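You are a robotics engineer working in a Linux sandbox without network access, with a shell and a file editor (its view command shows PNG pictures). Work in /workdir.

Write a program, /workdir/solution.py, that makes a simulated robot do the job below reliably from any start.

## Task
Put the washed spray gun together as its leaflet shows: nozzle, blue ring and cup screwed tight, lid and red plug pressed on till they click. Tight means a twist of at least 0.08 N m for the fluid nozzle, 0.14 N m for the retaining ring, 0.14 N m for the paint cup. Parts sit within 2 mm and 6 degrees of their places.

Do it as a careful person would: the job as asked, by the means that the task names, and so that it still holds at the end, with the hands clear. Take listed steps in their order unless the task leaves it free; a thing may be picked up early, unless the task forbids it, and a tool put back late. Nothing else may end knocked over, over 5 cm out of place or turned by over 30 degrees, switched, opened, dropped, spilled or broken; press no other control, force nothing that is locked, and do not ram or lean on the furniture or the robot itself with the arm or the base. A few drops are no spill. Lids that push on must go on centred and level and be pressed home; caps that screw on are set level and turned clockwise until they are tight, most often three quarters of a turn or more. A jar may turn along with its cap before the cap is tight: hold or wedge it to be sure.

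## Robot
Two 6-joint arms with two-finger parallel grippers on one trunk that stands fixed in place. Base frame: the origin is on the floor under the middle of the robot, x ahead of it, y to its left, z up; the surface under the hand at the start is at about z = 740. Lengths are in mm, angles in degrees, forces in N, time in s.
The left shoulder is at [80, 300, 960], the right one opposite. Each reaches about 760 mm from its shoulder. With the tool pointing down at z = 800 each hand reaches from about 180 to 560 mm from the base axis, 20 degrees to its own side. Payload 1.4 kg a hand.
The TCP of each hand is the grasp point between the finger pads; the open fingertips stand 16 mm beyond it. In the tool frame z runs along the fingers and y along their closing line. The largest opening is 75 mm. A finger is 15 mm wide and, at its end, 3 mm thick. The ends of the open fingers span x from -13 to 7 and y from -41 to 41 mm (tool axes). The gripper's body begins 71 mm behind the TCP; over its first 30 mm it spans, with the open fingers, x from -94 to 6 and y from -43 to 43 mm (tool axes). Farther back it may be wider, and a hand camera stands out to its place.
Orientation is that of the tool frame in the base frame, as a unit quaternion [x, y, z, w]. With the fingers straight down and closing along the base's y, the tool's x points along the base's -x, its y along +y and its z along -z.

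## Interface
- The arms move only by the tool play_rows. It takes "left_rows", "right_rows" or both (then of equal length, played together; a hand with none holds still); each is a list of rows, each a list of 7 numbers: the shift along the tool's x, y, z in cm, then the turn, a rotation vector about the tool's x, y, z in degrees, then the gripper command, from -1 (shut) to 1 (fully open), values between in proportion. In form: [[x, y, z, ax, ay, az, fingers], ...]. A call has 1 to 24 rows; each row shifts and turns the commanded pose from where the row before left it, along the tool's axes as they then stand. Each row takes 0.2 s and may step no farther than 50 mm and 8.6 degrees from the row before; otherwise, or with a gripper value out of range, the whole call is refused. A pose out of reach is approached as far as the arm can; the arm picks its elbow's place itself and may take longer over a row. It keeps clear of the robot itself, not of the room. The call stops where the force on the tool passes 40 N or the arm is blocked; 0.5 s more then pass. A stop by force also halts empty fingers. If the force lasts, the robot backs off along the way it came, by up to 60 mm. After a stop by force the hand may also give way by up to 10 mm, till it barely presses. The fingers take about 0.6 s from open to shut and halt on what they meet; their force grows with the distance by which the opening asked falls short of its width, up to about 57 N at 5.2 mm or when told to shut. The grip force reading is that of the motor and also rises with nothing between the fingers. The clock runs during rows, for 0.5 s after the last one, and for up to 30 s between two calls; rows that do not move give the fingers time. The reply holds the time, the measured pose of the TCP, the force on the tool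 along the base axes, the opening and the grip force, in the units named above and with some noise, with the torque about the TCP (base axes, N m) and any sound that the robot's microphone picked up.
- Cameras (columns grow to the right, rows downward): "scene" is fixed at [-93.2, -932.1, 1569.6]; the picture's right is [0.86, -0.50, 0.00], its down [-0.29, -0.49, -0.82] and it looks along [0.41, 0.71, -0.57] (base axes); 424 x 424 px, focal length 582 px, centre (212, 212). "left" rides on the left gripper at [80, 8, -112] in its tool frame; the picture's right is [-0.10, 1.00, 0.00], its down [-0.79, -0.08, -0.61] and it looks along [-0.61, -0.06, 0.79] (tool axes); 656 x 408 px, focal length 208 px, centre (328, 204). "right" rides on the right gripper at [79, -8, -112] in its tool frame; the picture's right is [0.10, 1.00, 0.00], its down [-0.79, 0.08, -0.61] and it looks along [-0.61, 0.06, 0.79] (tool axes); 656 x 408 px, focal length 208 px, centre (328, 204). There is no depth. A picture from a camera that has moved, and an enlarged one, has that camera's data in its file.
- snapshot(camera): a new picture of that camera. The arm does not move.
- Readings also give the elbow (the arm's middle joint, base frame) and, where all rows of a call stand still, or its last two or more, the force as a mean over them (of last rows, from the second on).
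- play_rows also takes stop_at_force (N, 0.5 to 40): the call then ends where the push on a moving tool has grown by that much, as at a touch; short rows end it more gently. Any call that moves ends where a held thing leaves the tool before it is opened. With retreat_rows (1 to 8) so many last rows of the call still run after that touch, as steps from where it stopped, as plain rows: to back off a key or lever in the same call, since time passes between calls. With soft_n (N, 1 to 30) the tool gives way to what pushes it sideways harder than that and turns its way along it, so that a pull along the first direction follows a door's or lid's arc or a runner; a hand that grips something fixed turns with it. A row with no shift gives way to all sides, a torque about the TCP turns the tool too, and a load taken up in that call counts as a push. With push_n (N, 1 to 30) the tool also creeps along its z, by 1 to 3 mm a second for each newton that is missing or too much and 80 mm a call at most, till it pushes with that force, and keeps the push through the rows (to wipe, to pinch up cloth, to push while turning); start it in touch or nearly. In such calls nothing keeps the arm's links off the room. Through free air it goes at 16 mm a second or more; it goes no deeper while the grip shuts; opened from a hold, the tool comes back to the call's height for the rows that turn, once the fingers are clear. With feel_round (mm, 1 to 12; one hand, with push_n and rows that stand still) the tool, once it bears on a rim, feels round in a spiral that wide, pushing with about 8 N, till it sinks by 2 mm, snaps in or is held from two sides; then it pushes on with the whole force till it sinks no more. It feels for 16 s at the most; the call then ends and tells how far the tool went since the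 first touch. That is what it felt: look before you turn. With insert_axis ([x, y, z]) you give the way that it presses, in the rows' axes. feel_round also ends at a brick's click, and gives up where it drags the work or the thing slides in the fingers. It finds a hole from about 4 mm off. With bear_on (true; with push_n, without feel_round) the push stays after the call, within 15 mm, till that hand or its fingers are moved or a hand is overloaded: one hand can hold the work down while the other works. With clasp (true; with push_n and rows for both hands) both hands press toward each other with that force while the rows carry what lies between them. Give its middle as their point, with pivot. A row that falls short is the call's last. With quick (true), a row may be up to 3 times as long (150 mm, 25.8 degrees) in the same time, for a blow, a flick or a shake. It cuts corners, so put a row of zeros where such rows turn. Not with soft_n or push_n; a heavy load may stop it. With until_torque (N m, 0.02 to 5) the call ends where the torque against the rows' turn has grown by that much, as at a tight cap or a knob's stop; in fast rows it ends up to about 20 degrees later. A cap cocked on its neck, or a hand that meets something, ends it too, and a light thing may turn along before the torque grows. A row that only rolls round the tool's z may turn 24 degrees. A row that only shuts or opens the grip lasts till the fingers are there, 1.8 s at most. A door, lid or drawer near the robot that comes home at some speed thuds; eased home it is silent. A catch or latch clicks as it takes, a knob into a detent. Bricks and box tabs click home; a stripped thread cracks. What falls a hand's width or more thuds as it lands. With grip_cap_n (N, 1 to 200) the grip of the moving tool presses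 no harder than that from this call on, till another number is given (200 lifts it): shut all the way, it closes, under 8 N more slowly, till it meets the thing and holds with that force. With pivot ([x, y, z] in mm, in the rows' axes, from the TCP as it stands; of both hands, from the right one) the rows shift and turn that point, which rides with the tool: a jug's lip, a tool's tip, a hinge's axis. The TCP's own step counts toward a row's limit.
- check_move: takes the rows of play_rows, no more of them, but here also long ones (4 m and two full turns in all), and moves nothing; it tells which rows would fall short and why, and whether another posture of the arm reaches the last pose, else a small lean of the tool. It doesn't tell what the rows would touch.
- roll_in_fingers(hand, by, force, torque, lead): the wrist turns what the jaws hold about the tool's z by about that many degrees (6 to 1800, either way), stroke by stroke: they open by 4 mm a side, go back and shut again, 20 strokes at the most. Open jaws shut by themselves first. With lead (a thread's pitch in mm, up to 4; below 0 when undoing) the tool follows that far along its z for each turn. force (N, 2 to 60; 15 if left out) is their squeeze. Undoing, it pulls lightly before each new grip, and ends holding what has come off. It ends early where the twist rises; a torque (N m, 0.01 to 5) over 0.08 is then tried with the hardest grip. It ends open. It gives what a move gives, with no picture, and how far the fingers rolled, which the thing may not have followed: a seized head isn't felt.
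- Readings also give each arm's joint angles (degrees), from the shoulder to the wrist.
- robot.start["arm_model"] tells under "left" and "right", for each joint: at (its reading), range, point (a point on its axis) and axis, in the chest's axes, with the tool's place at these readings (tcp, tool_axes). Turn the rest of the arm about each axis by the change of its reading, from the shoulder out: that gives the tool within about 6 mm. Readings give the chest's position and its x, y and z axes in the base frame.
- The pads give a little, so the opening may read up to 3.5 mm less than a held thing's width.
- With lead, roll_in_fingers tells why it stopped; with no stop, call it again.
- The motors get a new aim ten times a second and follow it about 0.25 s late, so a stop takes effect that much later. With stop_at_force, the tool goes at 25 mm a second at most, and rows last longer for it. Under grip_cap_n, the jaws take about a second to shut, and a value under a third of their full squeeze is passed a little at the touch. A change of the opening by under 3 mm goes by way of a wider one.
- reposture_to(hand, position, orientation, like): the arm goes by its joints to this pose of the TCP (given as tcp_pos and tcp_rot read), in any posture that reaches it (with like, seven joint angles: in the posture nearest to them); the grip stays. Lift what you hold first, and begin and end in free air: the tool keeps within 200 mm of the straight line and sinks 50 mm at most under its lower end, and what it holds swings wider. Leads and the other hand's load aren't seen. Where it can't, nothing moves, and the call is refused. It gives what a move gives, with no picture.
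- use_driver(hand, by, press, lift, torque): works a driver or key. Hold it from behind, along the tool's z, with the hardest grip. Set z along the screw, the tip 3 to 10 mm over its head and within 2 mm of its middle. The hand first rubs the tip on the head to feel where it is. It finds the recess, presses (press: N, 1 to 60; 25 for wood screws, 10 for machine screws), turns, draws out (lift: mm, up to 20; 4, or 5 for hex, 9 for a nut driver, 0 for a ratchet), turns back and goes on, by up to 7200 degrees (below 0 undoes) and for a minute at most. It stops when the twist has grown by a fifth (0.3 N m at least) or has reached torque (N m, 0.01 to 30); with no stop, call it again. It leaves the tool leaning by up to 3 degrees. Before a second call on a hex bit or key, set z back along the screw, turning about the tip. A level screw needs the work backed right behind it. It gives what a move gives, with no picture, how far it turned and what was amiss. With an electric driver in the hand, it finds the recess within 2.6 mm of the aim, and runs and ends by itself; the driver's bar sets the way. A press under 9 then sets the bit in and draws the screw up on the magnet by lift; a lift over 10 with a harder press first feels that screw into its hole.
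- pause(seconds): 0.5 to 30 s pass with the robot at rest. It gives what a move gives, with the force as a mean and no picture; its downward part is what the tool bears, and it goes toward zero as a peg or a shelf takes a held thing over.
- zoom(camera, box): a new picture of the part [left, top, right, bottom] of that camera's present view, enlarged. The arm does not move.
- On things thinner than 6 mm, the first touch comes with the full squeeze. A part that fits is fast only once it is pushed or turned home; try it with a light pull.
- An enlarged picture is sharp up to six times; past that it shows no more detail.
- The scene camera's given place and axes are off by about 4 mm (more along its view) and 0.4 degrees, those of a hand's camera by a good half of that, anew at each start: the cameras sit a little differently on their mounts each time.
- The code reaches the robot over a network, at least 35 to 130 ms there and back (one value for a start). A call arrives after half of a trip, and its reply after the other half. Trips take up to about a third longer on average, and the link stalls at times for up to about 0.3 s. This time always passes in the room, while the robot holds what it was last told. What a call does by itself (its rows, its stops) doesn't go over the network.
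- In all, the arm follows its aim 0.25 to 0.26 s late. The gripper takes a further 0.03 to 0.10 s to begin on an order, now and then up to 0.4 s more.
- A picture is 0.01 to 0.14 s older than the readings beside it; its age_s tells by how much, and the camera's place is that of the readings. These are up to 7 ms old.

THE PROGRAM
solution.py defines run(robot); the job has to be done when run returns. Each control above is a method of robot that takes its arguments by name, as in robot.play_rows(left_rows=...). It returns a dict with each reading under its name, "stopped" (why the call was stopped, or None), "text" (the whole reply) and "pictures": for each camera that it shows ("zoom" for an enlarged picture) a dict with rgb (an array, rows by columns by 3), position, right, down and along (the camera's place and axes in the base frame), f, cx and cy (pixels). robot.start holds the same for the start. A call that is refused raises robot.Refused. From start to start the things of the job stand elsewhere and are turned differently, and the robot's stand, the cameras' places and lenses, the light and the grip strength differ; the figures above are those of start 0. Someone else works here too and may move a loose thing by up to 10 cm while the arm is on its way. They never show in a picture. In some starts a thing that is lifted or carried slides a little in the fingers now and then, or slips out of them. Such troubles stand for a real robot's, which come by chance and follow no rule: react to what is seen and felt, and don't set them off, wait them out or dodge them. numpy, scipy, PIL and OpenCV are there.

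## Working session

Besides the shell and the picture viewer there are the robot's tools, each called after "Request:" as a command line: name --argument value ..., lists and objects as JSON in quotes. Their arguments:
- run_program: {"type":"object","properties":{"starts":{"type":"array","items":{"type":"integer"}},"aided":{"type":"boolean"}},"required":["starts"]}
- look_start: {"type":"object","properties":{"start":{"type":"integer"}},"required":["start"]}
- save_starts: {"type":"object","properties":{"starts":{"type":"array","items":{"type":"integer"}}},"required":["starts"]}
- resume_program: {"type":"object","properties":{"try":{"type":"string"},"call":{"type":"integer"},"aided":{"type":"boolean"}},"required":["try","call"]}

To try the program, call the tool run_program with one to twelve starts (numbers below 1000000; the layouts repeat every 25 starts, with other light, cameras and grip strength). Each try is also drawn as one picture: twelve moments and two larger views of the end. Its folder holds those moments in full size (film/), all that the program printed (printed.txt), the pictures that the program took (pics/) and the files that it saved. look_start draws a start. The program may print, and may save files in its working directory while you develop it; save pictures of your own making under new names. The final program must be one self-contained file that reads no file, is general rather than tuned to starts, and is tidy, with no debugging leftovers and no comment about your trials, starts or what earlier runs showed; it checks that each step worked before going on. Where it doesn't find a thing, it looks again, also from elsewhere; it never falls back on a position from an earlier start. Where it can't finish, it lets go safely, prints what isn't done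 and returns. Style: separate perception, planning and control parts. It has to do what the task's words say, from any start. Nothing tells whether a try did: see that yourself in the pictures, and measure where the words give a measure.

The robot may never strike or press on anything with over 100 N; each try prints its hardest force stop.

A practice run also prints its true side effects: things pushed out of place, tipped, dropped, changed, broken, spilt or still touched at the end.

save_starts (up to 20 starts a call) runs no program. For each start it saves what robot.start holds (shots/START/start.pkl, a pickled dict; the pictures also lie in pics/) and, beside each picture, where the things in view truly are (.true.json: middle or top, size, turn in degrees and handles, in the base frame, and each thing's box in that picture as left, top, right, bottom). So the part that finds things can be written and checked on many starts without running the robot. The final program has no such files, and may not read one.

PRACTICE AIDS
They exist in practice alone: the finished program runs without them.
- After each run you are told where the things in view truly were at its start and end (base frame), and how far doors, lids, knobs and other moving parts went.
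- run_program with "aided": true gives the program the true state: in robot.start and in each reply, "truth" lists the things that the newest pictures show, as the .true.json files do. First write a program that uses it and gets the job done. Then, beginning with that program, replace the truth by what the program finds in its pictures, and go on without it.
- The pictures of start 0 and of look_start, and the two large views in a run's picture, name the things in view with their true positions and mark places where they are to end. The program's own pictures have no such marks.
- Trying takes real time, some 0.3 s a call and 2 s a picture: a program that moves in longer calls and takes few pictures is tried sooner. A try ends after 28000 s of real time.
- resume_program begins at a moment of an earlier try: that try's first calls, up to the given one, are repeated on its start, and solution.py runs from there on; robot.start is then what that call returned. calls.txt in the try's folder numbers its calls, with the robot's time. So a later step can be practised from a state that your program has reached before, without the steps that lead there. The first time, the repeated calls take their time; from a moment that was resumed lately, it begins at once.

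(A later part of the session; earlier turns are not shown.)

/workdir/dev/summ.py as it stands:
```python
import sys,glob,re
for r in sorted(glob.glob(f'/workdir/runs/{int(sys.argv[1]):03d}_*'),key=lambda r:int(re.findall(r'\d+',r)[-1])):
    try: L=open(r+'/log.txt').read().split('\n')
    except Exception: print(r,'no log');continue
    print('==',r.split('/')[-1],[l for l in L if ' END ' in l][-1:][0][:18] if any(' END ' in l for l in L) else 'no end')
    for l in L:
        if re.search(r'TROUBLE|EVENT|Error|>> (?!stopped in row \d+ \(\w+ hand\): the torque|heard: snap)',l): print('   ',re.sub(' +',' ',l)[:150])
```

```bash
cd /workdir && cat src/m_control.py
```

```text
# =====================================================================================
# Control: one arm
# =====================================================================================

class Trouble(Exception):
    """A step did not go as it should."""


class Missing(Trouble):
    """A part is not on the gun where it should be."""

    def __init__(self, name):
        super().__init__(f"the {name} is not on the gun")
        self.name = name


def blend(a, b, t):
    return Pose(a.p + t * (b.p - a.p), turn(t * rotvec(b.R @ a.R.T)) @ a.R)


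def eased(count):
    """Shares of a way, one for each row, that start and end gently."""
    speeds = np.minimum(1.0, np.minimum(np.arange(1, count + 1), np.arange(count, 0, -1)) / 2.5)
    return np.cumsum(speeds) / speeds.sum()


class Arm:
    """Moves one hand in true coordinates, and takes its pictures."""
    FULL_OPENING = 75.0
    FRICTION = np.array([0.06, 0.17, 0.1, 0.2, 0.15, 0.22])     # how far each joint trails its aim
    STRAY_STEP = 1.4
    GIVE = 0.17         # mm by which the hand is higher than it reads, for each newton that it bears down with

    def __init__(self, robot, hand):
        self.robot, self.hand = robot, hand
        self.model = ArmModel(robot.start, hand)
        self.chain = self.model.chain
        self.q, self.slack = self.chain.at.copy(), np.zeros(6)
        self.read(robot.start)
        self.aim = self.q.copy()            # the joint angles that the last command asks for
        self.doubt = 1.0                    # how unsure that is, as a share of the scatter of one move
        self.learnt = np.zeros(6)           # by how much that has been corrected in all
        self.grip = 2 * self.opening / self.FULL_OPENING - 1
        self.load = None                    # the held body, in the tool's frame
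        self.load_width = 0.0
        self.clicked = False                # whether something has snapped in, and not popped out since
        self.thudded = False                # whether something has been heard to fall

    def read(self, reply):
        read = Pose(np.array(reply[self.hand + "_tcp_pos"]), Rotation.from_quat(reply[self.hand + "_tcp_rot"]).as_matrix())
        coarse = np.array(reply[self.hand + "_joint angles"])[Chain.USED]
        q = self.chain.solve(read, coarse)
        self.moved_to(coarse if q is None else q)
        self.opening = reply[self.hand + "_opening"]
        self.force = np.array(reply[self.hand + "_force"])
        self.torque = np.array(reply[self.hand + "_wrist_torque"])

    def moved_to(self, q):
        """Each link trails its motor within the joint's play."""
        self.slack = np.clip(self.slack - (q - self.q) / ArmModel.PRIOR[9], -1, 1)
        self.q = q

    @property
    def tool(self):
        return self.model.tool(self.q, self.slack)

    @property
    def give(self):
        return self.GIVE * max(self.force[2], 0)

    @property
    def held(self):
        return Body(self.load.shape, self.tool @ self.load.pose)

    @held.setter
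    def held(self, body):
        self.load = Body(body.shape, self.tool.inverse() @ body.pose)

    def paced(self, aims):
        """The same way with more rows where they would be too long, or where the joints stray fast from their readings."""
        rows = []
        for a, b in zip([self.aim, *aims], aims):
            step = self.chain.pose(a).inverse() @ self.chain.pose(b)
            stray = np.abs(self.model.errors(b) - self.model.errors(a)).max()
            count = max(np.linalg.norm(step.p) / 46, np.linalg.norm(rotvec(step.R)) / 8.3, stray / self.STRAY_STEP)
            rows += list(np.linspace(a, b, int(count) + 2)[1:])
        return rows

    def play(self, aims, rest=0, **options):
        """Commands these joint angles, a row each, and then rows that stand still. Returns why it stopped short, or None."""
        aims = self.paced(aims) + [None] * rest
        for first in range(0, len(aims), 24):
            rows, before = [], self.chain.pose(self.aim)
            for q in aims[first:first + 24]:
                row = np.zeros(6)
                if q is not None:       # the robot takes shifts to a tenth of a millimetre
                    step = before.inverse() @ self.chain.pose(q)
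                    row = np.round(np.r_[step.p / 10, rotvec(step.R)], 2)
                    before, self.aim = before @ Pose(10 * row[:3], turn(row[3:])), q
                rows.append([*row.tolist(), float(np.clip(self.grip, -1, 1))])
            reply = self.robot.play_rows(**{self.hand + "_rows": rows}, **options)
            self.read(reply)
            self.thudded |= "thud" in str(reply.get("heard"))
            for sound in re.findall("snap|pop", str(reply.get("heard"))):
                self.clicked = sound == "snap"
            stopped = reply["stopped"] or next((line for line in reply["text"].splitlines() if "out of reach" in line), None)
            exact = self.chain.solve(before, self.aim)
            if stopped or exact is None:
                self.aim, self.doubt = self.q.copy(), 2.0
            else:
                self.aim = exact
            if self.load and (self.opening < self.load_width / 2 or "left the tool" in str(stopped)):
                self.load = None
                raise Trouble("the part slipped out of the fingers")
            if stopped:
                return stopped
        return None

    def learn(self, expected, way):
        """Where the joints come to rest in free air tells what the command truly asks for."""
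        self.doubt += 0.04 + np.abs(way).max() / 40
        gain = self.doubt / (1 + self.doubt)
        correction = gain * (self.q - expected)
        self.aim, self.learnt, self.doubt = self.aim + correction, self.learnt + correction, self.doubt * (1 - gain)

    def joint_rows(self, start, goal, step):
        """Joint angles, a row each, for a straight way between two postures on which no row is longer than the step."""
        for count in range(1, 200):
            aims = [start + t * (goal - start) for t in eased(count)]
            poses = [self.chain.pose(q) for q in [start] + aims]
            if all(np.linalg.norm(b.p - a.p) <= step and np.linalg.norm(rotvec(b.R @ a.R.T)) <= step * 3 / 16
                   for a, b in zip(poses, poses[1:])):
                return aims

    def go_joints(self, path, paces, rest=0):
        """A move through free air by way of these joint angles, with rows as long as the paces at most."""
        way = path[-1] - ([self.q] + path)[-2]
        corners = [self.aim] + path[:-1] + [path[-1] + np.sign(way) * self.FRICTION]
        stopped = self.play([q for leg in zip(corners, corners[1:], paces) for q in self.joint_rows(*leg)], rest)
        if not stopped:
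            self.learn(path[-1], way)
        return stopped

    def reaches(self, pose):
        q = self.model.motor_angles(pose, self.q)
        return q is not None and self.chain.margin(q) > 2 and self.model.bend(q) > 29

    def angles_for(self, goal, guess=None):
        """The motor angles for a true pose that is approached from where the arm stands."""
        q = self.model.motor_angles(goal, self.q if guess is None else guess, self.slack)
        if q is None or self.chain.margin(q) < 1.5:
            raise Trouble("a pose is out of reach")
        slack = np.where(np.abs(q - self.q) > 0.03, -np.sign(q - self.q), self.slack)
        return q + self.model.errors(q, self.slack) - self.model.errors(q, slack)

    def follow(self, poses, start=None, free=True, rest=0, **options):
        """Takes the tool through true poses, a row each, leading each joint by its friction."""
        aims, first = [], self.q if start is None else self.angles_for(start)
        before = first
        for pose in poses:
            q = self.angles_for(pose, before)
            aims.append(q + np.clip(4 * (q - before) / max(np.abs(q - before).max(), 0.2), -1, 1) * self.FRICTION)
            before = q
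        stopped = self.play(aims, rest, **options)
        if free and not stopped:
            self.learn(before, before - first)
        return stopped

    def go_line(self, goal, speed=100.0, start=None, **options):
        """A straight move at about this speed (mm a second)."""
        start = start or self.tool
        count = max(np.linalg.norm(goal.p - start.p) / (0.2 * speed), np.linalg.norm(rotvec(goal.R @ start.R.T)) / 6)
        return self.follow([blend(start, goal, t) for t in eased(int(np.ceil(count + 1.5)))], start, **options)

    def raised(self, height):
        """The tool's pose at this height over where it is; where that is out of reach, also drawn back."""
        for slant in (0.0, 0.4, 0.8, 1.5):
            goal = self.tool.shifted(height * (UP - slant * level_way(tool_heading(self.tool))))
            if self.reaches(goal):
                break
        return goal

    def touch_down(self, goal):
        """Lowers the tool step by step to the goal, or till it bears on something."""
        left, behind = self.tool.p[2] + self.give - goal.p[2], 0.0
        while left > 0 and (self.force[2] < 4.5 or behind < 1.2):
            start, left = goal.shifted(UP * left), max(left - 2.5, 0)
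            stopped = self.go_line(goal.shifted(UP * left), 10, start=start, free=False, stop_at_force=15)
            behind = self.tool.p[2] + self.give - goal.p[2] - left
            if stopped and behind > 2:
                return

    def ease_off(self):
        """Stops bearing down."""
        for _ in range(3):
            if self.force[2] > 4:
                self.follow([self.tool.shifted(UP * self.give)], free=False)

    def feel_way(self, goal, force=15.0):
        """A slow straight move that gives up where it meets something. Friction alone can stop it once."""
        if all(self.go_line(goal, 25, stop_at_force=force) for _ in range(3)):
            raise Trouble("something is in the hand's way")

    def go_round(self, start, point, angle, sink=0.0, step=6.0, **options):
        """Turns the tool from the start pose about the upright through a point, sinking as it goes, as far as it reaches."""
        shares = eased(int(np.ceil(abs(angle) / step + 1.5)))
        poses = [start.turned(UP * angle * t, point).shifted(-UP * sink * t) for t in shares]
        return self.follow(list(itertools.takewhile(self.reaches, poses)), start, **options)

    def settle(self, goal, point=FINGER_CORNER, across=0.6, height=1.0, tries=10):
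        """Brings a point of the tool to its place in the goal pose, in several moves since each scatters. Returns the miss."""
        learnt, misses = self.learnt, []
        while True:
            miss = goal.out(point) - self.tool.out(point)
            twist = np.linalg.norm(rotvec(goal.R @ self.tool.R.T))
            if np.hypot(*miss[:2]) < across and abs(miss[2]) < height and twist < 1:
                return miss
            misses.append(miss)
            lasting = len(misses) > 3 and np.linalg.norm(np.mean(misses[-3:], 0)) > 1.3
            bears = self.force[2] > 10 and miss[2] < 0
            if bears or len(misses) > tries:
                if bears or lasting:        # something holds the tool back, so its misses have told nothing of the command
                    self.aim, self.learnt = self.aim - (self.learnt - learnt), learnt
                return miss
            self.doubt += 0.4 * lasting
            if max(np.linalg.norm(miss), twist) > 4:
                self.go_line(goal, 25)
            else:
                self.follow([goal])

    def feel_in(self, force):
        """Lets the held part, which bears on a rim, feel its way down."""
        stopped = self.play([], rest=3, push_n=force, feel_round=3, insert_axis=(self.chain.pose(self.q).R.T @ -UP).tolist())
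        self.aim, self.doubt = self.q.copy(), 2.0
        for depth in (1.5, 3, 4.5):     # a search that runs out leaves the command far astray; only a stop sets it right
            stopped = stopped or self.follow([self.tool.shifted(-UP * depth)], free=False, stop_at_force=0.5)

    def set_opening(self, opening):
        self.grip, self.load = float(np.clip(2 * opening / self.FULL_OPENING - 1, -1, 1)), None
        self.play([], rest=2, grip_cap_n=200)

    def squeeze(self, force):
        self.grip = -1.0
        self.play([], rest=2, grip_cap_n=force)

    def grip_part(self, part, force):
        self.squeeze(force)
        if not -4.5 < self.opening - part.width < 3.5:
            raise Trouble(f"the fingers did not get the {part.name}")

    def take(self, part, body):
        """Shuts the fingers on a part, which they draw to their middle."""
        self.grip_part(part, part.squeeze)
        self.held, self.load_width = body, self.opening
        self.load = self.load.shifted(-self.load.middle * [0, 1, 0])

    def picture(self, box=None):
        """A view from the hand's camera, enlarged to the box if one is given."""
        if box is None:
            picture = self.robot.snapshot(camera=self.hand)["pictures"][self.hand]
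        else:
            picture = self.robot.zoom(camera=self.hand, box=[int(round(v)) for v in box])["pictures"]["zoom"]
        q = self.chain.solve(camera_pose(picture) @ self.model.given_mount.inverse(), self.q)
        if q is not None:
            self.moved_to(q)
        return self.view(picture)

    def view(self, picture):
        tool = self.tool
        return View(np.asarray(picture["rgb"]), picture["f"], np.array([picture["cx"], picture["cy"]]) - 0.5, self.hand,
                    self.q.copy(), self.slack.copy(), self.opening, tool, tool @ self.model.mount())

    def wide_view(self):
        """What the camera would take in as it stands, without a new picture."""
        return self.view(self.robot.start["pictures"][self.hand])

    def picture_of(self, point, radius):
        """An enlarged view of the ball round a point."""
        wide = self.wide_view()
        height, width = wide.rgb.shape[:2]
        ball = point + radius * np.vstack([wide.camera.R.T, -wide.camera.R.T])
        pixels = wide.project(ball)[0]
        low, high = pixels.min(0), pixels.max(0)
        half = np.array([width, height]) / 2 * np.clip(((high - low) / [width, height]).max(), 1 / 6, 0.98)
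        middle = np.clip((low + high) / 2, half, [width, height] - half)
        return self.picture([*(middle - half), *(middle + half)])


class Mover:
    """Takes the two arms from place to place without touching anything."""

    def __init__(self, robot, bench):
        self.arms = [Arm(robot, hand) for hand in HANDS]
        self.bench = bench

    def other(self, arm):
        return self.arms[1 - self.arms.index(arm)]

    def nearest_first(self, point):
        return sorted(self.arms, key=lambda arm: np.linalg.norm(point - arm.chain.shoulder))

    def planner(self, arm, without=None):
        other = self.other(arm)
        load = [body_obstacle(other.held)] if other.load else []
        return Planner(arm, self.bench.obstacles(without) + arm_obstacles(other, other.q) + load)

    def travel(self, arm, goal):
        """Takes the arm on a free way to a pose or to joint angles."""
        planner = self.planner(arm)
        path = planner.path(planner.angles(goal) if isinstance(goal, Pose) else goal)
        if path is None:
            raise Trouble("there is no free way")
        if arm.go_joints(path, planner.paces(path)):
            raise Trouble("a move was stopped")

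    def back_off(self, arm, height):
        """Takes a hand gently out of a tight place."""
        arm.feel_way(self.planner(arm).way_out(arm.raised(height)), 20)

    def rest(self, arm):
        arm.model.trim = np.zeros(3)
        q = self.planner(arm).rest_angles()
        if np.abs(q - arm.q).max() > 3:
            self.travel(arm, q)
```

```bash
cd /workdir && cat src/p_job.py src/n_scout.py
```

```text
# =====================================================================================
# The job
# =====================================================================================

class Job:
    """Fits the parts in the leaflet's order, and deals with what goes wrong on the way."""

    def __init__(self, robot):
        self.bench = Bench(table=740.0)
        self.mover = Mover(robot, self.bench)
        self.scout = Scout(self.mover, self.bench)
        self.done = []

    def fitter(self, name):
        return Fitter(self.mover, self.scout, self.bench, PARTS[name])

    @property
    def to_do(self):
        return [name for name in PARTS if name not in self.done]

    def carry_out(self):
        """Does as much of the job as can be done, and prints what is left."""
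        for attempt in range(4):
            if not self.bench.places:
                self.try_to("look over the bench", self.scout.survey, attempt)
        for _ in range(len(PARTS) + 4):     # a part that has come off again is fitted anew
            if not (self.bench.places and self.to_do and self.fit(self.to_do[0])):
                break
        if self.to_do:
            print("Not fitted:", ", ".join(self.to_do))
        else:
            self.try_to("line up the air cap", self.line_up_cap, 3.5)
        self.try_to("take the hands away", self.clear_hands)

    def fit(self, name):
        """Fits a part, after moving aside those that it would bar. Returns whether the job can go on."""
        fitter = self.fitter(name)
        for other in list(filter(fitter.bars, self.bench.loose)):
            self.keep_trying("move", self.make_way, self.fitter(other), 3)
        self.keep_trying("fit", self.mount, fitter, 8)
        return self.to_do[:1] != [name]

    def try_to(self, what, step, *arguments):
        """Returns whether the step worked, and says why if not."""
        try:
            step(*arguments)
            return True
        except Exception as mishap:
            print(f"Could not {what}: {mishap}")
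            return False

    def keep_trying(self, verb, step, fitter, attempts):
        """Tries a step with the fitter's part till it works or an earlier part has to be redone. Ends with the hand empty."""
        name, done = fitter.part.name, list(self.done)
        for attempt in range(attempts):
            if self.done != done or self.try_to(f"{verb} the {name}", step, fitter, attempt):
                break
            afresh = attempt % 2 == 1 or attempt == attempts - 1
            self.try_to("get clear", self.recover, fitter, afresh)
            if afresh and fitter.holds:
                self.try_to(f"set the {name} down", fitter.abandon)

    def make_way(self, fitter, attempt):
        if fitter.holds:
            raise Trouble("the hand is not free")
        self.locate(fitter, attempt)
        fitter.move_aside()

    def mount(self, fitter, attempt):
        """Takes the part from wherever it is to its seat."""
        name = fitter.part.name
        if not fitter.holds and name not in self.bench.fitted:
            self.fetch(fitter, attempt)
        if fitter.holds:
            fitter.put_on()
        try:
            if name == "ring":
                self.line_up_cap(2.0)
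            if not (fitter.fasten() and fitter.is_seated()):
                fitter.take_off()
                raise Trouble("it did not get to its seat")
            if name in ("air cap", "ring"):
                self.line_up_cap(2.0)
        except Missing as missing:
            if missing.name == name:
                del self.bench.fitted[name]
            raise
        self.done.append(name)

    def locate(self, fitter, attempt):
        """Sees to it that a loose part and those near it are where the bench has them."""
        bench, name = self.bench, fitter.part.name
        if name not in bench.loose or not self.scout.all_in_place(bench.loose[name].pose.p):
            self.scout.survey(attempt)
        if name not in bench.loose:
            fitter.at_gun = True
            raise Trouble("it is not to be seen")

    def fetch(self, fitter, attempt):
        """Gets the part into a hand. One that no hand can take to the gun as it rests is laid elsewhere first."""
        self.locate(fitter, attempt)
        for _ in range(4):
            if way := fitter.way_to_gun(self.bench.loose[fitter.part.name]):
                return fitter.pick(*way)
            fitter.move_aside()
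        raise Trouble("no hand can take it to the gun")

    def line_up_cap(self, within):
        """Turns the air cap till its horns are in line with the gun."""
        fitter = self.fitter("air cap")
        fitter.part = replace(fitter.part, pinch=14)
        for _ in range(5):
            self.scout.face_gun(fitter.arm, fitter.seat)
            if not fitter.is_seated():
                raise Trouble("the air cap is not seated")
            angle = self.bench.out_of_line(self.bench.fitted["air cap"])
            if abs(angle) < within:
                return
            fitter.strokes(angle)
            within += 0.4
        raise Trouble("the air cap does not stay in line")

    def clear_hands(self):
        for arm in self.mover.arms:
            if self.mover.planner(arm).clearance(arm.q) < 10 or arm.grip == -1:
                arm.set_opening(arm.opening + 10)
                self.mover.back_off(arm, 40)
        for arm in self.mover.arms:
            self.mover.rest(arm)

    def recover(self, fitter, afresh):
        """After trouble: gets the hands into free air, and forgets what may no longer be so. afresh: a held part is put away."""
        arm, part, at_gun = fitter.arm, fitter.part, fitter.at_gun
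        if fitter.holds:
            if self.mover.planner(arm).clearance(arm.q) < 10:
                self.mover.back_off(arm, 25)
            self.mover.rest(self.mover.other(arm))
            if fitter.grasp.span and not afresh and not arm.thudded:
                return
            fitter.put_away()
        self.bench.loose.pop(part.name, None)
        if fitter.at_gun:       # it may have fallen onto its place
            fitter.note_fitted(part.rest, 0.0)
            self.clear_hands()
            self.scout.face_gun(arm, fitter.seat)
            if not self.scout.find_fitted(arm, part, surely=True):
                del self.bench.fitted[part.name]
        self.clear_hands()
        beneath = [name for name in self.done if PARTS[name].place == part.place]
        if at_gun and beneath and part.name not in self.bench.fitted:
            self.check_again(beneath[-1])

    def check_again(self, name):
        """Takes a part off the list of those done, if it no longer sits as it should."""
        fitter = self.fitter(name)
        self.scout.face_gun(fitter.arm, fitter.seat)
        try:
            if fitter.is_seated():
                return
        except Missing:
            del self.bench.fitted[name]
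        self.done.remove(name)


def run(robot):
    Job(robot).carry_out()


# =====================================================================================
# Control: looking round
# =====================================================================================

SWEEP = (       # poses of the left hand, mirrored for the right: x, y, z, heading, lean, roll
    (330, 300, 960, -10, 45, 0), (370, 150, 1030, -25, 55, 50), (290, 130, 940, -5, 50, -50), (330, 140, 960, -5, 0, 0),
    (400, 60, 990, -10, 20, 0), (340, 80, 1040, -45, 45, 0), (490, 170, 970, -5, 15, 0), (540, 260, 1010, 0, 55, 25),
    (480, 340, 1000, -30, 40, -40), (450, 400, 1020, -35, 60, -20), (380, 270, 950, -50, 20, 20), (280, 250, 1060, 15, 40, -30))


def has_in_view(view, point, radius, farthest, least_slant):
    """Whether a view shows all of the ball round a point, from near enough and not too much from above."""
    line, ball = point - view.camera.p, point + radius * np.vstack([np.eye(3), -np.eye(3)])
    return np.linalg.norm(line) <= farthest and angle_between(line, -UP) >= least_slant and in_sight(view, ball).all()


class Scout:
    """Moves the cameras about to find things, and keeps the bench up to date."""

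    def __init__(self, mover, bench):
        self.mover, self.bench = mover, bench
        self.first_look = None  # the space over the table as the first survey saw it
        self.anchors = {}       # for a hand and a place on the gun: the joint angles and the trim at its last good look

    def sweep(self, shift):
        """Pictures of the bench from all round."""
        views = []
        for arm in self.mover.arms:
            side = SIDE[arm.hand]
            arm.set_opening(arm.FULL_OPENING)
            for x, y, z, heading, lean, roll in SWEEP:
                planner, place = self.mover.planner(arm), (np.array([x, y, z]) + shift) * [1, side, 1]
                q = planner.angles(Pose(place, tool_axes(side * heading, lean, side * roll)))
                path = planner.path(q) if q is not None and planner.clearance(q) > 10 else None
                if path and not arm.go_joints(path, planner.paces(path), rest=2):
                    views.append(arm.picture())
            self.mover.rest(arm)
        return views

    def calibrate(self, views):
        """Learns from the views where the hands truly are, how the table lies and what stands tall on it."""
        bench, models = self.bench, {arm.hand: arm.model for arm in self.mover.arms}
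        sightings = match_tracks(views)
        if len(sightings) < 500:
            raise Trouble("the pictures show too little to go by")
        points = firm_points(views, sightings, *calibrate(models, views, sightings))
        bench.palettes = {hand: Palette([view for view in views if view.hand == hand], bench.table) for hand in HANDS}
        stand, bench.table = levelling(fit_table(views, bench.palettes, bench.table), np.array([450.0, 0.0]))
        for model in models.values():
            model.stand = stand
        for view in views:
            view.tool, view.camera = stand @ view.tool, stand @ view.camera
        bench.boards = find_boards(stand.out(points), bench.table)

    def survey(self, attempt):
        """Finds the gun, if it is not yet known, and all that stands on the table; at each attempt from other places."""
        bench, views = self.bench, self.sweep(min(attempt, 1) * 25 * level_way(140 * attempt))
        if not bench.palettes:
            self.calibrate(views)
        if not bench.places:
            self.find_gun(Volume(views, bench.palettes, bench.table, [HEAD_BLOB.colour, INLET_BLOB.colour], Grid(3), 190))
        self.find_parts(Volume(views, bench.palettes, bench.table, [*COLOURS, "table"], Grid(3), 111))

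    def find_gun(self, volume):
        """Takes the first guess at the gun's head and inlet that a close look with both hands bears out."""
        shapes, (aside, higher) = {"head": HEAD, "inlet": INLET}, INLET_FROM_HEAD
        for _, *guesses in volume.gun_candidates():
            self.bench.places = {name: Body(shape, upright(guess)) for (name, shape), guess in zip(shapes.items(), guesses)}
            middle = np.mean(guesses, 0) - 15 * UP
            if all(self.aim_camera(arm, middle, (-10, 0, 10), (25, 35)) for arm in self.mover.arms):
                fits = {name: spot_place([arm.picture_of(body.middle, 42) for arm in self.mover.arms], body.shape, body.pose.p)
                        for name, body in self.bench.places.items()}
                apart = fits["inlet"].body.pose.p - fits["head"].body.pose.p
                miss = np.hypot(np.hypot(*apart[:2]) - aside, apart[2] - higher)
                if miss < 4 and min(fit.support for fit in fits.values()) > FAIR_SUPPORT:
                    self.bench.places = {name: fit.body for name, fit in fits.items()}
                    return
        self.bench.places = {}
        raise Trouble("the gun is not to be seen")

    def find_parts(self, volume):
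        """Finds the loose parts that are not where the bench has them, and what else stands on the table."""
        bench = self.bench
        fixed = volume.covered(gun_obstacles(bench.gun), 8) | volume.covered(bench.boards, 12, range(10, 300, 20)) | volume.unseen
        bench.loose, bench.unknown = {name: body for name, body in bench.loose.items() if self.is_in_place(name)}, []
        guesses = self.guesses(volume, fixed)
        guessed = {name: Body(PARTS[name].shape, upright(places[0])) for name, places in guesses.items()}
        bench.loose.update(guessed)
        for name in sorted(guesses, key=lambda name: -guesses[name][0][1]):
            del bench.loose[name]
            body = self.find_part(PARTS[name], guesses[name])
            if body is None:
                bench.unknown.append(guessed[name])
                continue
            bench.loose[name] = body
            if in_holder(PARTS[name], body, bench.table):
                bench.holders[name] = disc([*body.pose.p[:2], bench.table], 15, PARTS[name].holder[1])
        bench.unknown = [thing for thing in bench.unknown
                         if all(np.hypot(*(thing.middle - body.middle)[:2]) > thing.shape.radius + 25 for body in bench.bodies())]
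        standing = [body_obstacle(body) for name, body in bench.loose.items() if not in_holder(PARTS[name], body, bench.table)]
        bench.clutter = volume.clutter(fixed | volume.covered(standing, 8, (4, 14, 24)), bench.holders.values())
        self.first_look = self.first_look or volume

    def guesses(self, volume, fixed):
        """Places for each part that is missing, the likeliest first; those where something new has turned up come before all."""
        bench = self.bench
        known = volume.covered(map(body_obstacle, bench.loose.values()), 3)
        missing = [part for name, part in PARTS.items() if name not in bench.loose and name not in bench.fitted]
        guesses = volume.guesses(missing, fixed | known)
        if self.first_look:
            gains = volume.gains(self.first_look)
            for name, places in guesses.items():
                new = gains.candidates(PARTS[name].looks, known | volume.unseen, 3)
                places[:0] = [place for score, place in new if score > 0.04]
        return guesses

    def find_part(self, part, guesses):
        """The part as it rests near one of these places, of which the first are the likeliest; or None."""
        found = []
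        for rank, guess in enumerate(guesses):
            found += [(fit.support + 0.04 * (fit.body.tilt < 6) - 0.015 * rank, fit) for fit in self.look_over(part, guess)]
            if any(fit.support > GOOD_SUPPORT for _, fit in found):
                break
        return max(found, key=lambda pair: pair[0])[1].body if found else None

    def look_over(self, part, guess):
        """Fits of the part near a place, from more sides the less sure they are. Once work has begun, it may have fallen over."""
        bench, span = self.bench, 10 + part.shape.radius / 2
        trials = [Body(part.shape, upright([*guess[:2], bench.table + foot])) for foot in part.feet]
        views, standing, fallen = [], [], None
        while len(views) < 3 and (view := self.view_of(Body(part.shape, upright(guess)), span + 4, *views)):
            views.append(view)
            fits = [self.spot(view, part, trial, span) for trial in trials]
            standing.append(max(filter(None, fits), key=lambda fit: fit.support + 0.05 * (fit is fits[0]), default=None))
            if standing[-1] and standing[-1].support > GOOD_SUPPORT + 0.06 * bool(self.first_look and not part.flat):
                return standing[-1:]
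            if len(views) > 1:
                fallen = spot_fallen(views, bench.palettes, part, trials[-1].pose.p, span, bench.bodies(part.name))
                if not fallen or fallen.support > GOOD_SUPPORT:
                    break
        return [fallen] * bool(fallen) + standing * all(standing)

    def find_again(self, name):
        """Looks for a loose part about where it was. Returns whether it is there."""
        body = self.find_part(PARTS[name], [self.bench.loose[name].middle - PARTS[name].shape.middle])
        if body:
            self.bench.loose[name] = body
        return body is not None

    def spot(self, view, part, guess, span):
        return spot_part(view, self.bench.palettes[view.hand], part, guess, span, self.bench.table, self.bench.bodies(part.name))

    def is_in_place(self, name):
        """Whether a loose part still rests where it did; looked at from two sides if need be."""
        body, views = self.bench.loose[name], []
        while len(views) < 2 and (view := self.view_of(body, 6, *views)):
            if self.spot(view, PARTS[name], body, 6):
                return True
            views.append(view)
        return False

    def all_in_place(self, point):
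        return all(self.is_in_place(name) for name, body in self.bench.loose.items() if np.linalg.norm(body.pose.p - point) < 200)

    def aim_camera(self, arm, point, asides, elevations, dislike=lambda eye: 0.0):
        """Sets a camera on a point, from about the side of its shoulder. Returns whether that could be done."""
        planner = self.mover.planner(arm)
        q = planner.viewpoint(point, planner.facing(point) + np.array(asides), elevations, (240, 280, 330, 390), dislike)
        path = planner.path(q)
        if path is not None and np.abs(q - arm.q).max() > 3:
            arm.go_joints(path, planner.paces(path))
        return path is not None and np.abs(q - arm.q).max() < 10

    def view_of(self, body, span, *unlike):
        """An enlarged view of a body on the table, from another side than the views `unlike`; or None."""
        radius = body.shape.reach + span
        for arm in self.mover.nearest_first(body.middle):
            sight, wide = Planner(arm, self.bench.obstacles()), arm.wide_view()

            def dislike(eye):
                line = body.middle - eye
                apart = min((angle_between(line, body.middle - view.camera.p) for view in unlike), default=90)
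                if apart < 20:
                    return np.inf
                return 2 * sight.blockage(eye, body) + max(angle_between(line, -UP) - 50, 0) / 40 + max(42 - apart, 0) / 40
            if not has_in_view(wide, body.middle, radius, 360, 25) or dislike(wide.camera.p) > 0.3:
                self.mover.rest(self.mover.other(arm))
                if not self.aim_camera(arm, body.middle, (0, -20, 20, -40, 40), (45, 58, 33), dislike):
                    continue
            return arm.picture_of(body.middle, radius)
        return None

    def face_gun(self, arm, point):
        """Sees to it that a hand's camera has a point of the gun well in view."""
        if not has_in_view(arm.wide_view(), point, 15, 300, 45):
            self.mover.rest(self.mover.other(arm))
            if not self.aim_camera(arm, point, (-10, 0, 10), (25, 35)):
                raise Trouble("the hand finds no place to look from")

    def post_watcher(self, arm, point, apart=60):
        """Sets the other hand's camera where it sees the point from the side of this one's."""
        watcher, facing = self.mover.other(arm), bearing(point - arm.wide_view().camera.p)

        def dislike(eye):
            return ((abs(wrap(bearing(point - eye) - facing)) - apart) / 30) ** 2
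        if watcher.opening > 10:
            watcher.set_opening(4)
        if not self.aim_camera(watcher, point, range(-50, 51, 10), (20, 30), dislike):
            raise Trouble("the other hand finds no place to look from")

    def views_at_gun(self, arm, part, body):
        """Views from both hands of a body at the part's place, set right by that place; and what may hide the body."""
        place = self.bench.stack(part.place, part.name)
        beside = [self.bench.stack(name) for name in self.bench.places if name != part.place]
        heights = [b.pose.p[2] + z for b in (place, body) for z in (b.shape.bottom, b.shape.top)]
        middle = np.array([*place.pose.p[:2], (min(heights) + max(heights)) / 2])
        views = []
        for looker in (arm, self.mover.other(arm)):
            view, other = looker.picture_of(middle, np.ptp(heights) / 2 + 14), self.mover.other(looker)
            view.foreign = (other.tool, other.opening)
            self.set_right(looker, view, part.place, place, beside + [body.shifted(1.5 * UP)])
            views.append(view)
        return views, beside + [place]

    def set_right(self, arm, view, name, place, others):
        """Trims an arm and its view by a place on the gun; the less it has moved since it saw that, the less it can be off."""
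        last_q, trim = self.anchors.get((arm.hand, name), (None, np.zeros(3)))
        view.camera, view.tool = (pose.shifted(trim - arm.model.trim) for pose in (view.camera, view.tool))
        moved = np.inf if last_q is None else np.abs(arm.q - last_q).max()
        shift = anchor(view, place, min(2 + moved / 12, 6), others) if moved > 0.2 else None
        if shift is not None:
            trim = trim + shift
            self.anchors[arm.hand, name] = arm.q, trim
        arm.model.trim = trim

    def find_held(self, arm, part):
        """Finds how the held part stands at the gun, and so how it lies in the fingers."""
        for apart in (None, 40, 80):
            if apart:
                self.post_watcher(arm, arm.held.pose.p, apart)
            views, others = self.views_at_gun(arm, part, arm.held)
            spins = arm.held.spins(10) if apart else arm.held.turns(UP, (-6, 6) if part.shape.period else ())
            tips = arm.held.turns(arm.tool.R[:, 1], (0, -8, 8, -16, 16, -24, 24))
            fit = relate(views, tips + spins, (10, 3.5, 12), others, tool_heading(arm.tool))
            if fit.support > FAIR_SUPPORT and between_fingers(arm.tool, fit.body):
                arm.held = fit.body
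                return
        raise Trouble(f"the {part.name} is not to be seen in the fingers")

    def find_fitted(self, arm, part, apart=60, surely=False):
        """The part as it stands free on the gun, or None. surely: it takes more to be believed."""
        body = self.bench.fitted[part.name]
        self.post_watcher(arm, body.middle, apart)
        views, others = self.views_at_gun(arm, part, body)
        fit = relate(views, body.spins(), (3, 3, part.entry - part.seat + 2), others)
        return fit.body if fit.support > (GOOD_SUPPORT if surely or part.flat else FAIR_SUPPORT) else None
```

```bash
cd /workdir && python3 dev/summ.py 57 2>&1 | cut -c1-220 | head -120; ls runs | tail -8
```

```text
== 057_start300  799 END cpu 405 [
     162 >> stopped in row 3 (right hand): it sank and bears again, or is held from two sides
     256 EVENT dropped strainer [ 457.01 -190.28 763.48]
     379 EVENT dropped plug [ 501.48 -168.56 752.86]
     385 EVENT harness shove plug [ 513.88 -160.94 740.84] [-40.03 1.57 0. ]
     403 EVENT now plug plug[ 485.27 -143.83 740.73] y55.2 t90.4 [ 492.66 -149.05 740.67]
     403 EVENT harness shove plug [ 492.66 -149.05 740.67] [-18.81 -10.32 0. ]
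     423 EVENT now plug plug[ 471.38 -154.8 740.67] y65.0 t89.4 [ 479.68 -158.39 740.77]
     437 !! TROUBLE plug it is not where it was left
     601 !! TROUBLE plug a pose is out of reach
     627 !! TROUBLE plug a pose is out of reach
     653 !! TROUBLE plug a pose is out of reach
     776 !! TROUBLE plug a pose is out of reach
     797 EVENT GAVE UP plug
== 057_start301  925 END cpu 481 [
     97 EVENT dropped filter [ 441.15 -175.57 759.28]
     175 EVENT harness shove filter [ 459.42 -214.37 740.45] [ 3.05 66.32 0. ]
     264 EVENT now filter filter[ 480.68 -171.52 743.54] y-32.0 t95.0 [ 473.67 -183.58 742.31]
     264 EVENT harness shove filter [ 473.67 -183.58 742.31] [-11.2 35.53 0. ]
     280 EVENT now filter filter[ 462.88 -150.72 742.01] y-23.5 t90.0 [ 457.29 -163.55 742.01]
     539 >> stopped in row 3 (right hand): it sank and bears again, or is held from two sides
     566 EVENT dropped plug [ 451.37 -184.31 753.9 ]
     574 EVENT harness shove plug [ 459.34 -199.4 755.14] [ 9.35 40.07 0. ]
     577 !! TROUBLE plug the plug is not where it was
     691 !! TROUBLE plug the fingers do not get round the plug
     768 !! TROUBLE plug the fingers do not get round the plug
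     844 !! TROUBLE plug the fingers do not get round the plug
     922 !! TROUBLE plug the fingers do not get round the plug
     925 EVENT GAVE UP plug
== 057_start302  704 END cpu 292 [
     1 >> head pan, tilt: [3.4, 54.0]
     2 >> head pan, tilt: [3.4, 54.0]
     4 >> head pan, tilt: [3.4, 54.0]
     6 >> head pan, tilt: [3.4, 54.0]
     8 >> head pan, tilt: [3.4, 54.0]
     10 >> head pan, tilt: [3.4, 54.0]
     12 >> head pan, tilt: [3.4, 54.0]
     14 >> head pan, tilt: [3.4, 54.0]
     16 >> head pan, tilt: [3.4, 54.0]
     18 >> head pan, tilt: [3.4, 54.0]
     20 >> head pan, tilt: [3.4, 54.0]
     22 >> head pan, tilt: [3.4, 54.0]
     24 >> head pan, tilt: [3.4, 54.0]
     26 >> head pan, tilt: [3.4, 54.0]
     27 >> head pan, tilt: [3.4, 54.0]
     28 >> head pan, tilt: [3.4, 54.0]
     30 >> head pan, tilt: [3.4, 54.0]
     32 >> head pan, tilt: [3.4, 54.0]
     34 >> head pan, tilt: [3.4, 54.0]
     36 >> head pan, tilt: [3.4, 54.0]
     38 >> head pan, tilt: [3.4, 54.0]
     40 >> head pan, tilt: [3.4, 54.0]
     42 >> head pan, tilt: [3.4, 54.0]
     44 >> head pan, tilt: [3.4, 54.0]
     46 >> head pan, tilt: [3.4, 54.0]
     48 >> head pan, tilt: [3.4, 54.0]
     50 >> head pan, tilt: [3.4, 54.0]
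     52 >> head pan, tilt: [3.4, 54.0]
     53 >> head pan, tilt: [3.4, 54.0]
     54 >> head pan, tilt: [3.4, 54.0]
     59 >> head pan, tilt: [3.4, 54.0]
     60 >> head pan, tilt: [3.4, 54.0]
     63 >> head pan, tilt: [3.4, 54.0]
     65 >> head pan, tilt: [3.4, 54.0]
     67 >> head pan, tilt: [3.4, 54.0]
     69 >> head pan, tilt: [3.4, 54.0]
     70 >> head pan, tilt: [3.4, 54.0]
     72 >> head pan, tilt: [3.4, 54.0]
     74 >> head pan, tilt: [3.4, 54.0]
     76 >> head pan, tilt: [3.4, 54.0]
     78 >> head pan, tilt: [3.4, 54.0]
     80 >> head pan, tilt: [3.4, 54.0]
     83 >> head pan, tilt: [3.4, 54.0]
     85 >> head pan, tilt: [3.4, 54.0]
     87 >> head pan, tilt: [3.4, 54.0]
     88 >> head pan, tilt: [3.4, 54.0]
     90 >> head pan, tilt: [3.4, 54.0]
     91 >> head pan, tilt: [3.4, 54.0]
     92 >> head pan, tilt: [3.4, 54.0]
     93 >> head pan, tilt: [3.4, 54.0]
     94 >> head pan, tilt: [3.4, 54.0]
     95 >> head pan, tilt: [3.4, 54.0]
     97 >> head pan, tilt: [3.4, 54.0]
     98 >> head pan, tilt: [3.4, 54.0]
     99 >> head pan, tilt: [3.4, 54.0]
     100 >> head pan, tilt: [3.4, 54.0]
     101 >> head pan, tilt: [3.4, 54.0]
     102 >> head pan, tilt: [3.4, 54.0]
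     102 EVENT dropped filter [ 441.5 -130.22 760.39]
     103 >> head pan, tilt: [3.4, 54.0]
     104 >> head pan, tilt: [3.4, 54.0]
     105 >> head pan, tilt: [3.4, 54.0]
     107 >> head pan, tilt: [3.4, 54.0]
     109 >> head pan, tilt: [3.4, 54.0]
     110 >> head pan, tilt: [3.4, 54.0]
     112 >> head pan, tilt: [3.4, 54.0]
     114 >> head pan, tilt: [3.4, 54.0]
     116 >> head pan, tilt: [3.4, 54.0]
     118 >> head pan, tilt: [3.4, 54.0]
     120 >> head pan, tilt: [3.4, 54.0]
     122 >> head pan, tilt: [3.4, 54.0]
     124 >> head pan, tilt: [3.4, 54.0]
     126 >> head pan, tilt: [3.4, 54.0]
     128 >> head pan, tilt: [3.4, 54.0]
     130 >> head pan, tilt: [3.4, 54.0]
     132 >> head pan, tilt: [3.4, 54.0]
     133 >> head pan, tilt: [3.4, 54.0]
     134 >> head pan, tilt: [3.4, 54.0]
     136 >> head pan, tilt: [3.4, 54.0]
     138 >> head pan, tilt: [3.4, 54.0]
     140 >> head pan, tilt: [3.4, 54.0]
     142 >> head pan, tilt: [3.4, 54.0]
     144 >> head pan, tilt: [3.4, 54.0]
     146 >> head pan, tilt: [3.4, 54.0]
     148 >> head pan, tilt: [3.4, 54.0]
     150 >> head pan, tilt: [3.4, 54.0]
     152 >> head pan, tilt: [3.4, 54.0]
     154 >> head pan, tilt: [3.4, 54.0]
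     156 >> head pan, tilt: [3.4, 54.0]
     158 >> head pan, tilt: [3.4, 54.0]
056_start306
056_start307
057_start300
057_start301
057_start302
057_start303
057_start304
057_start305
```

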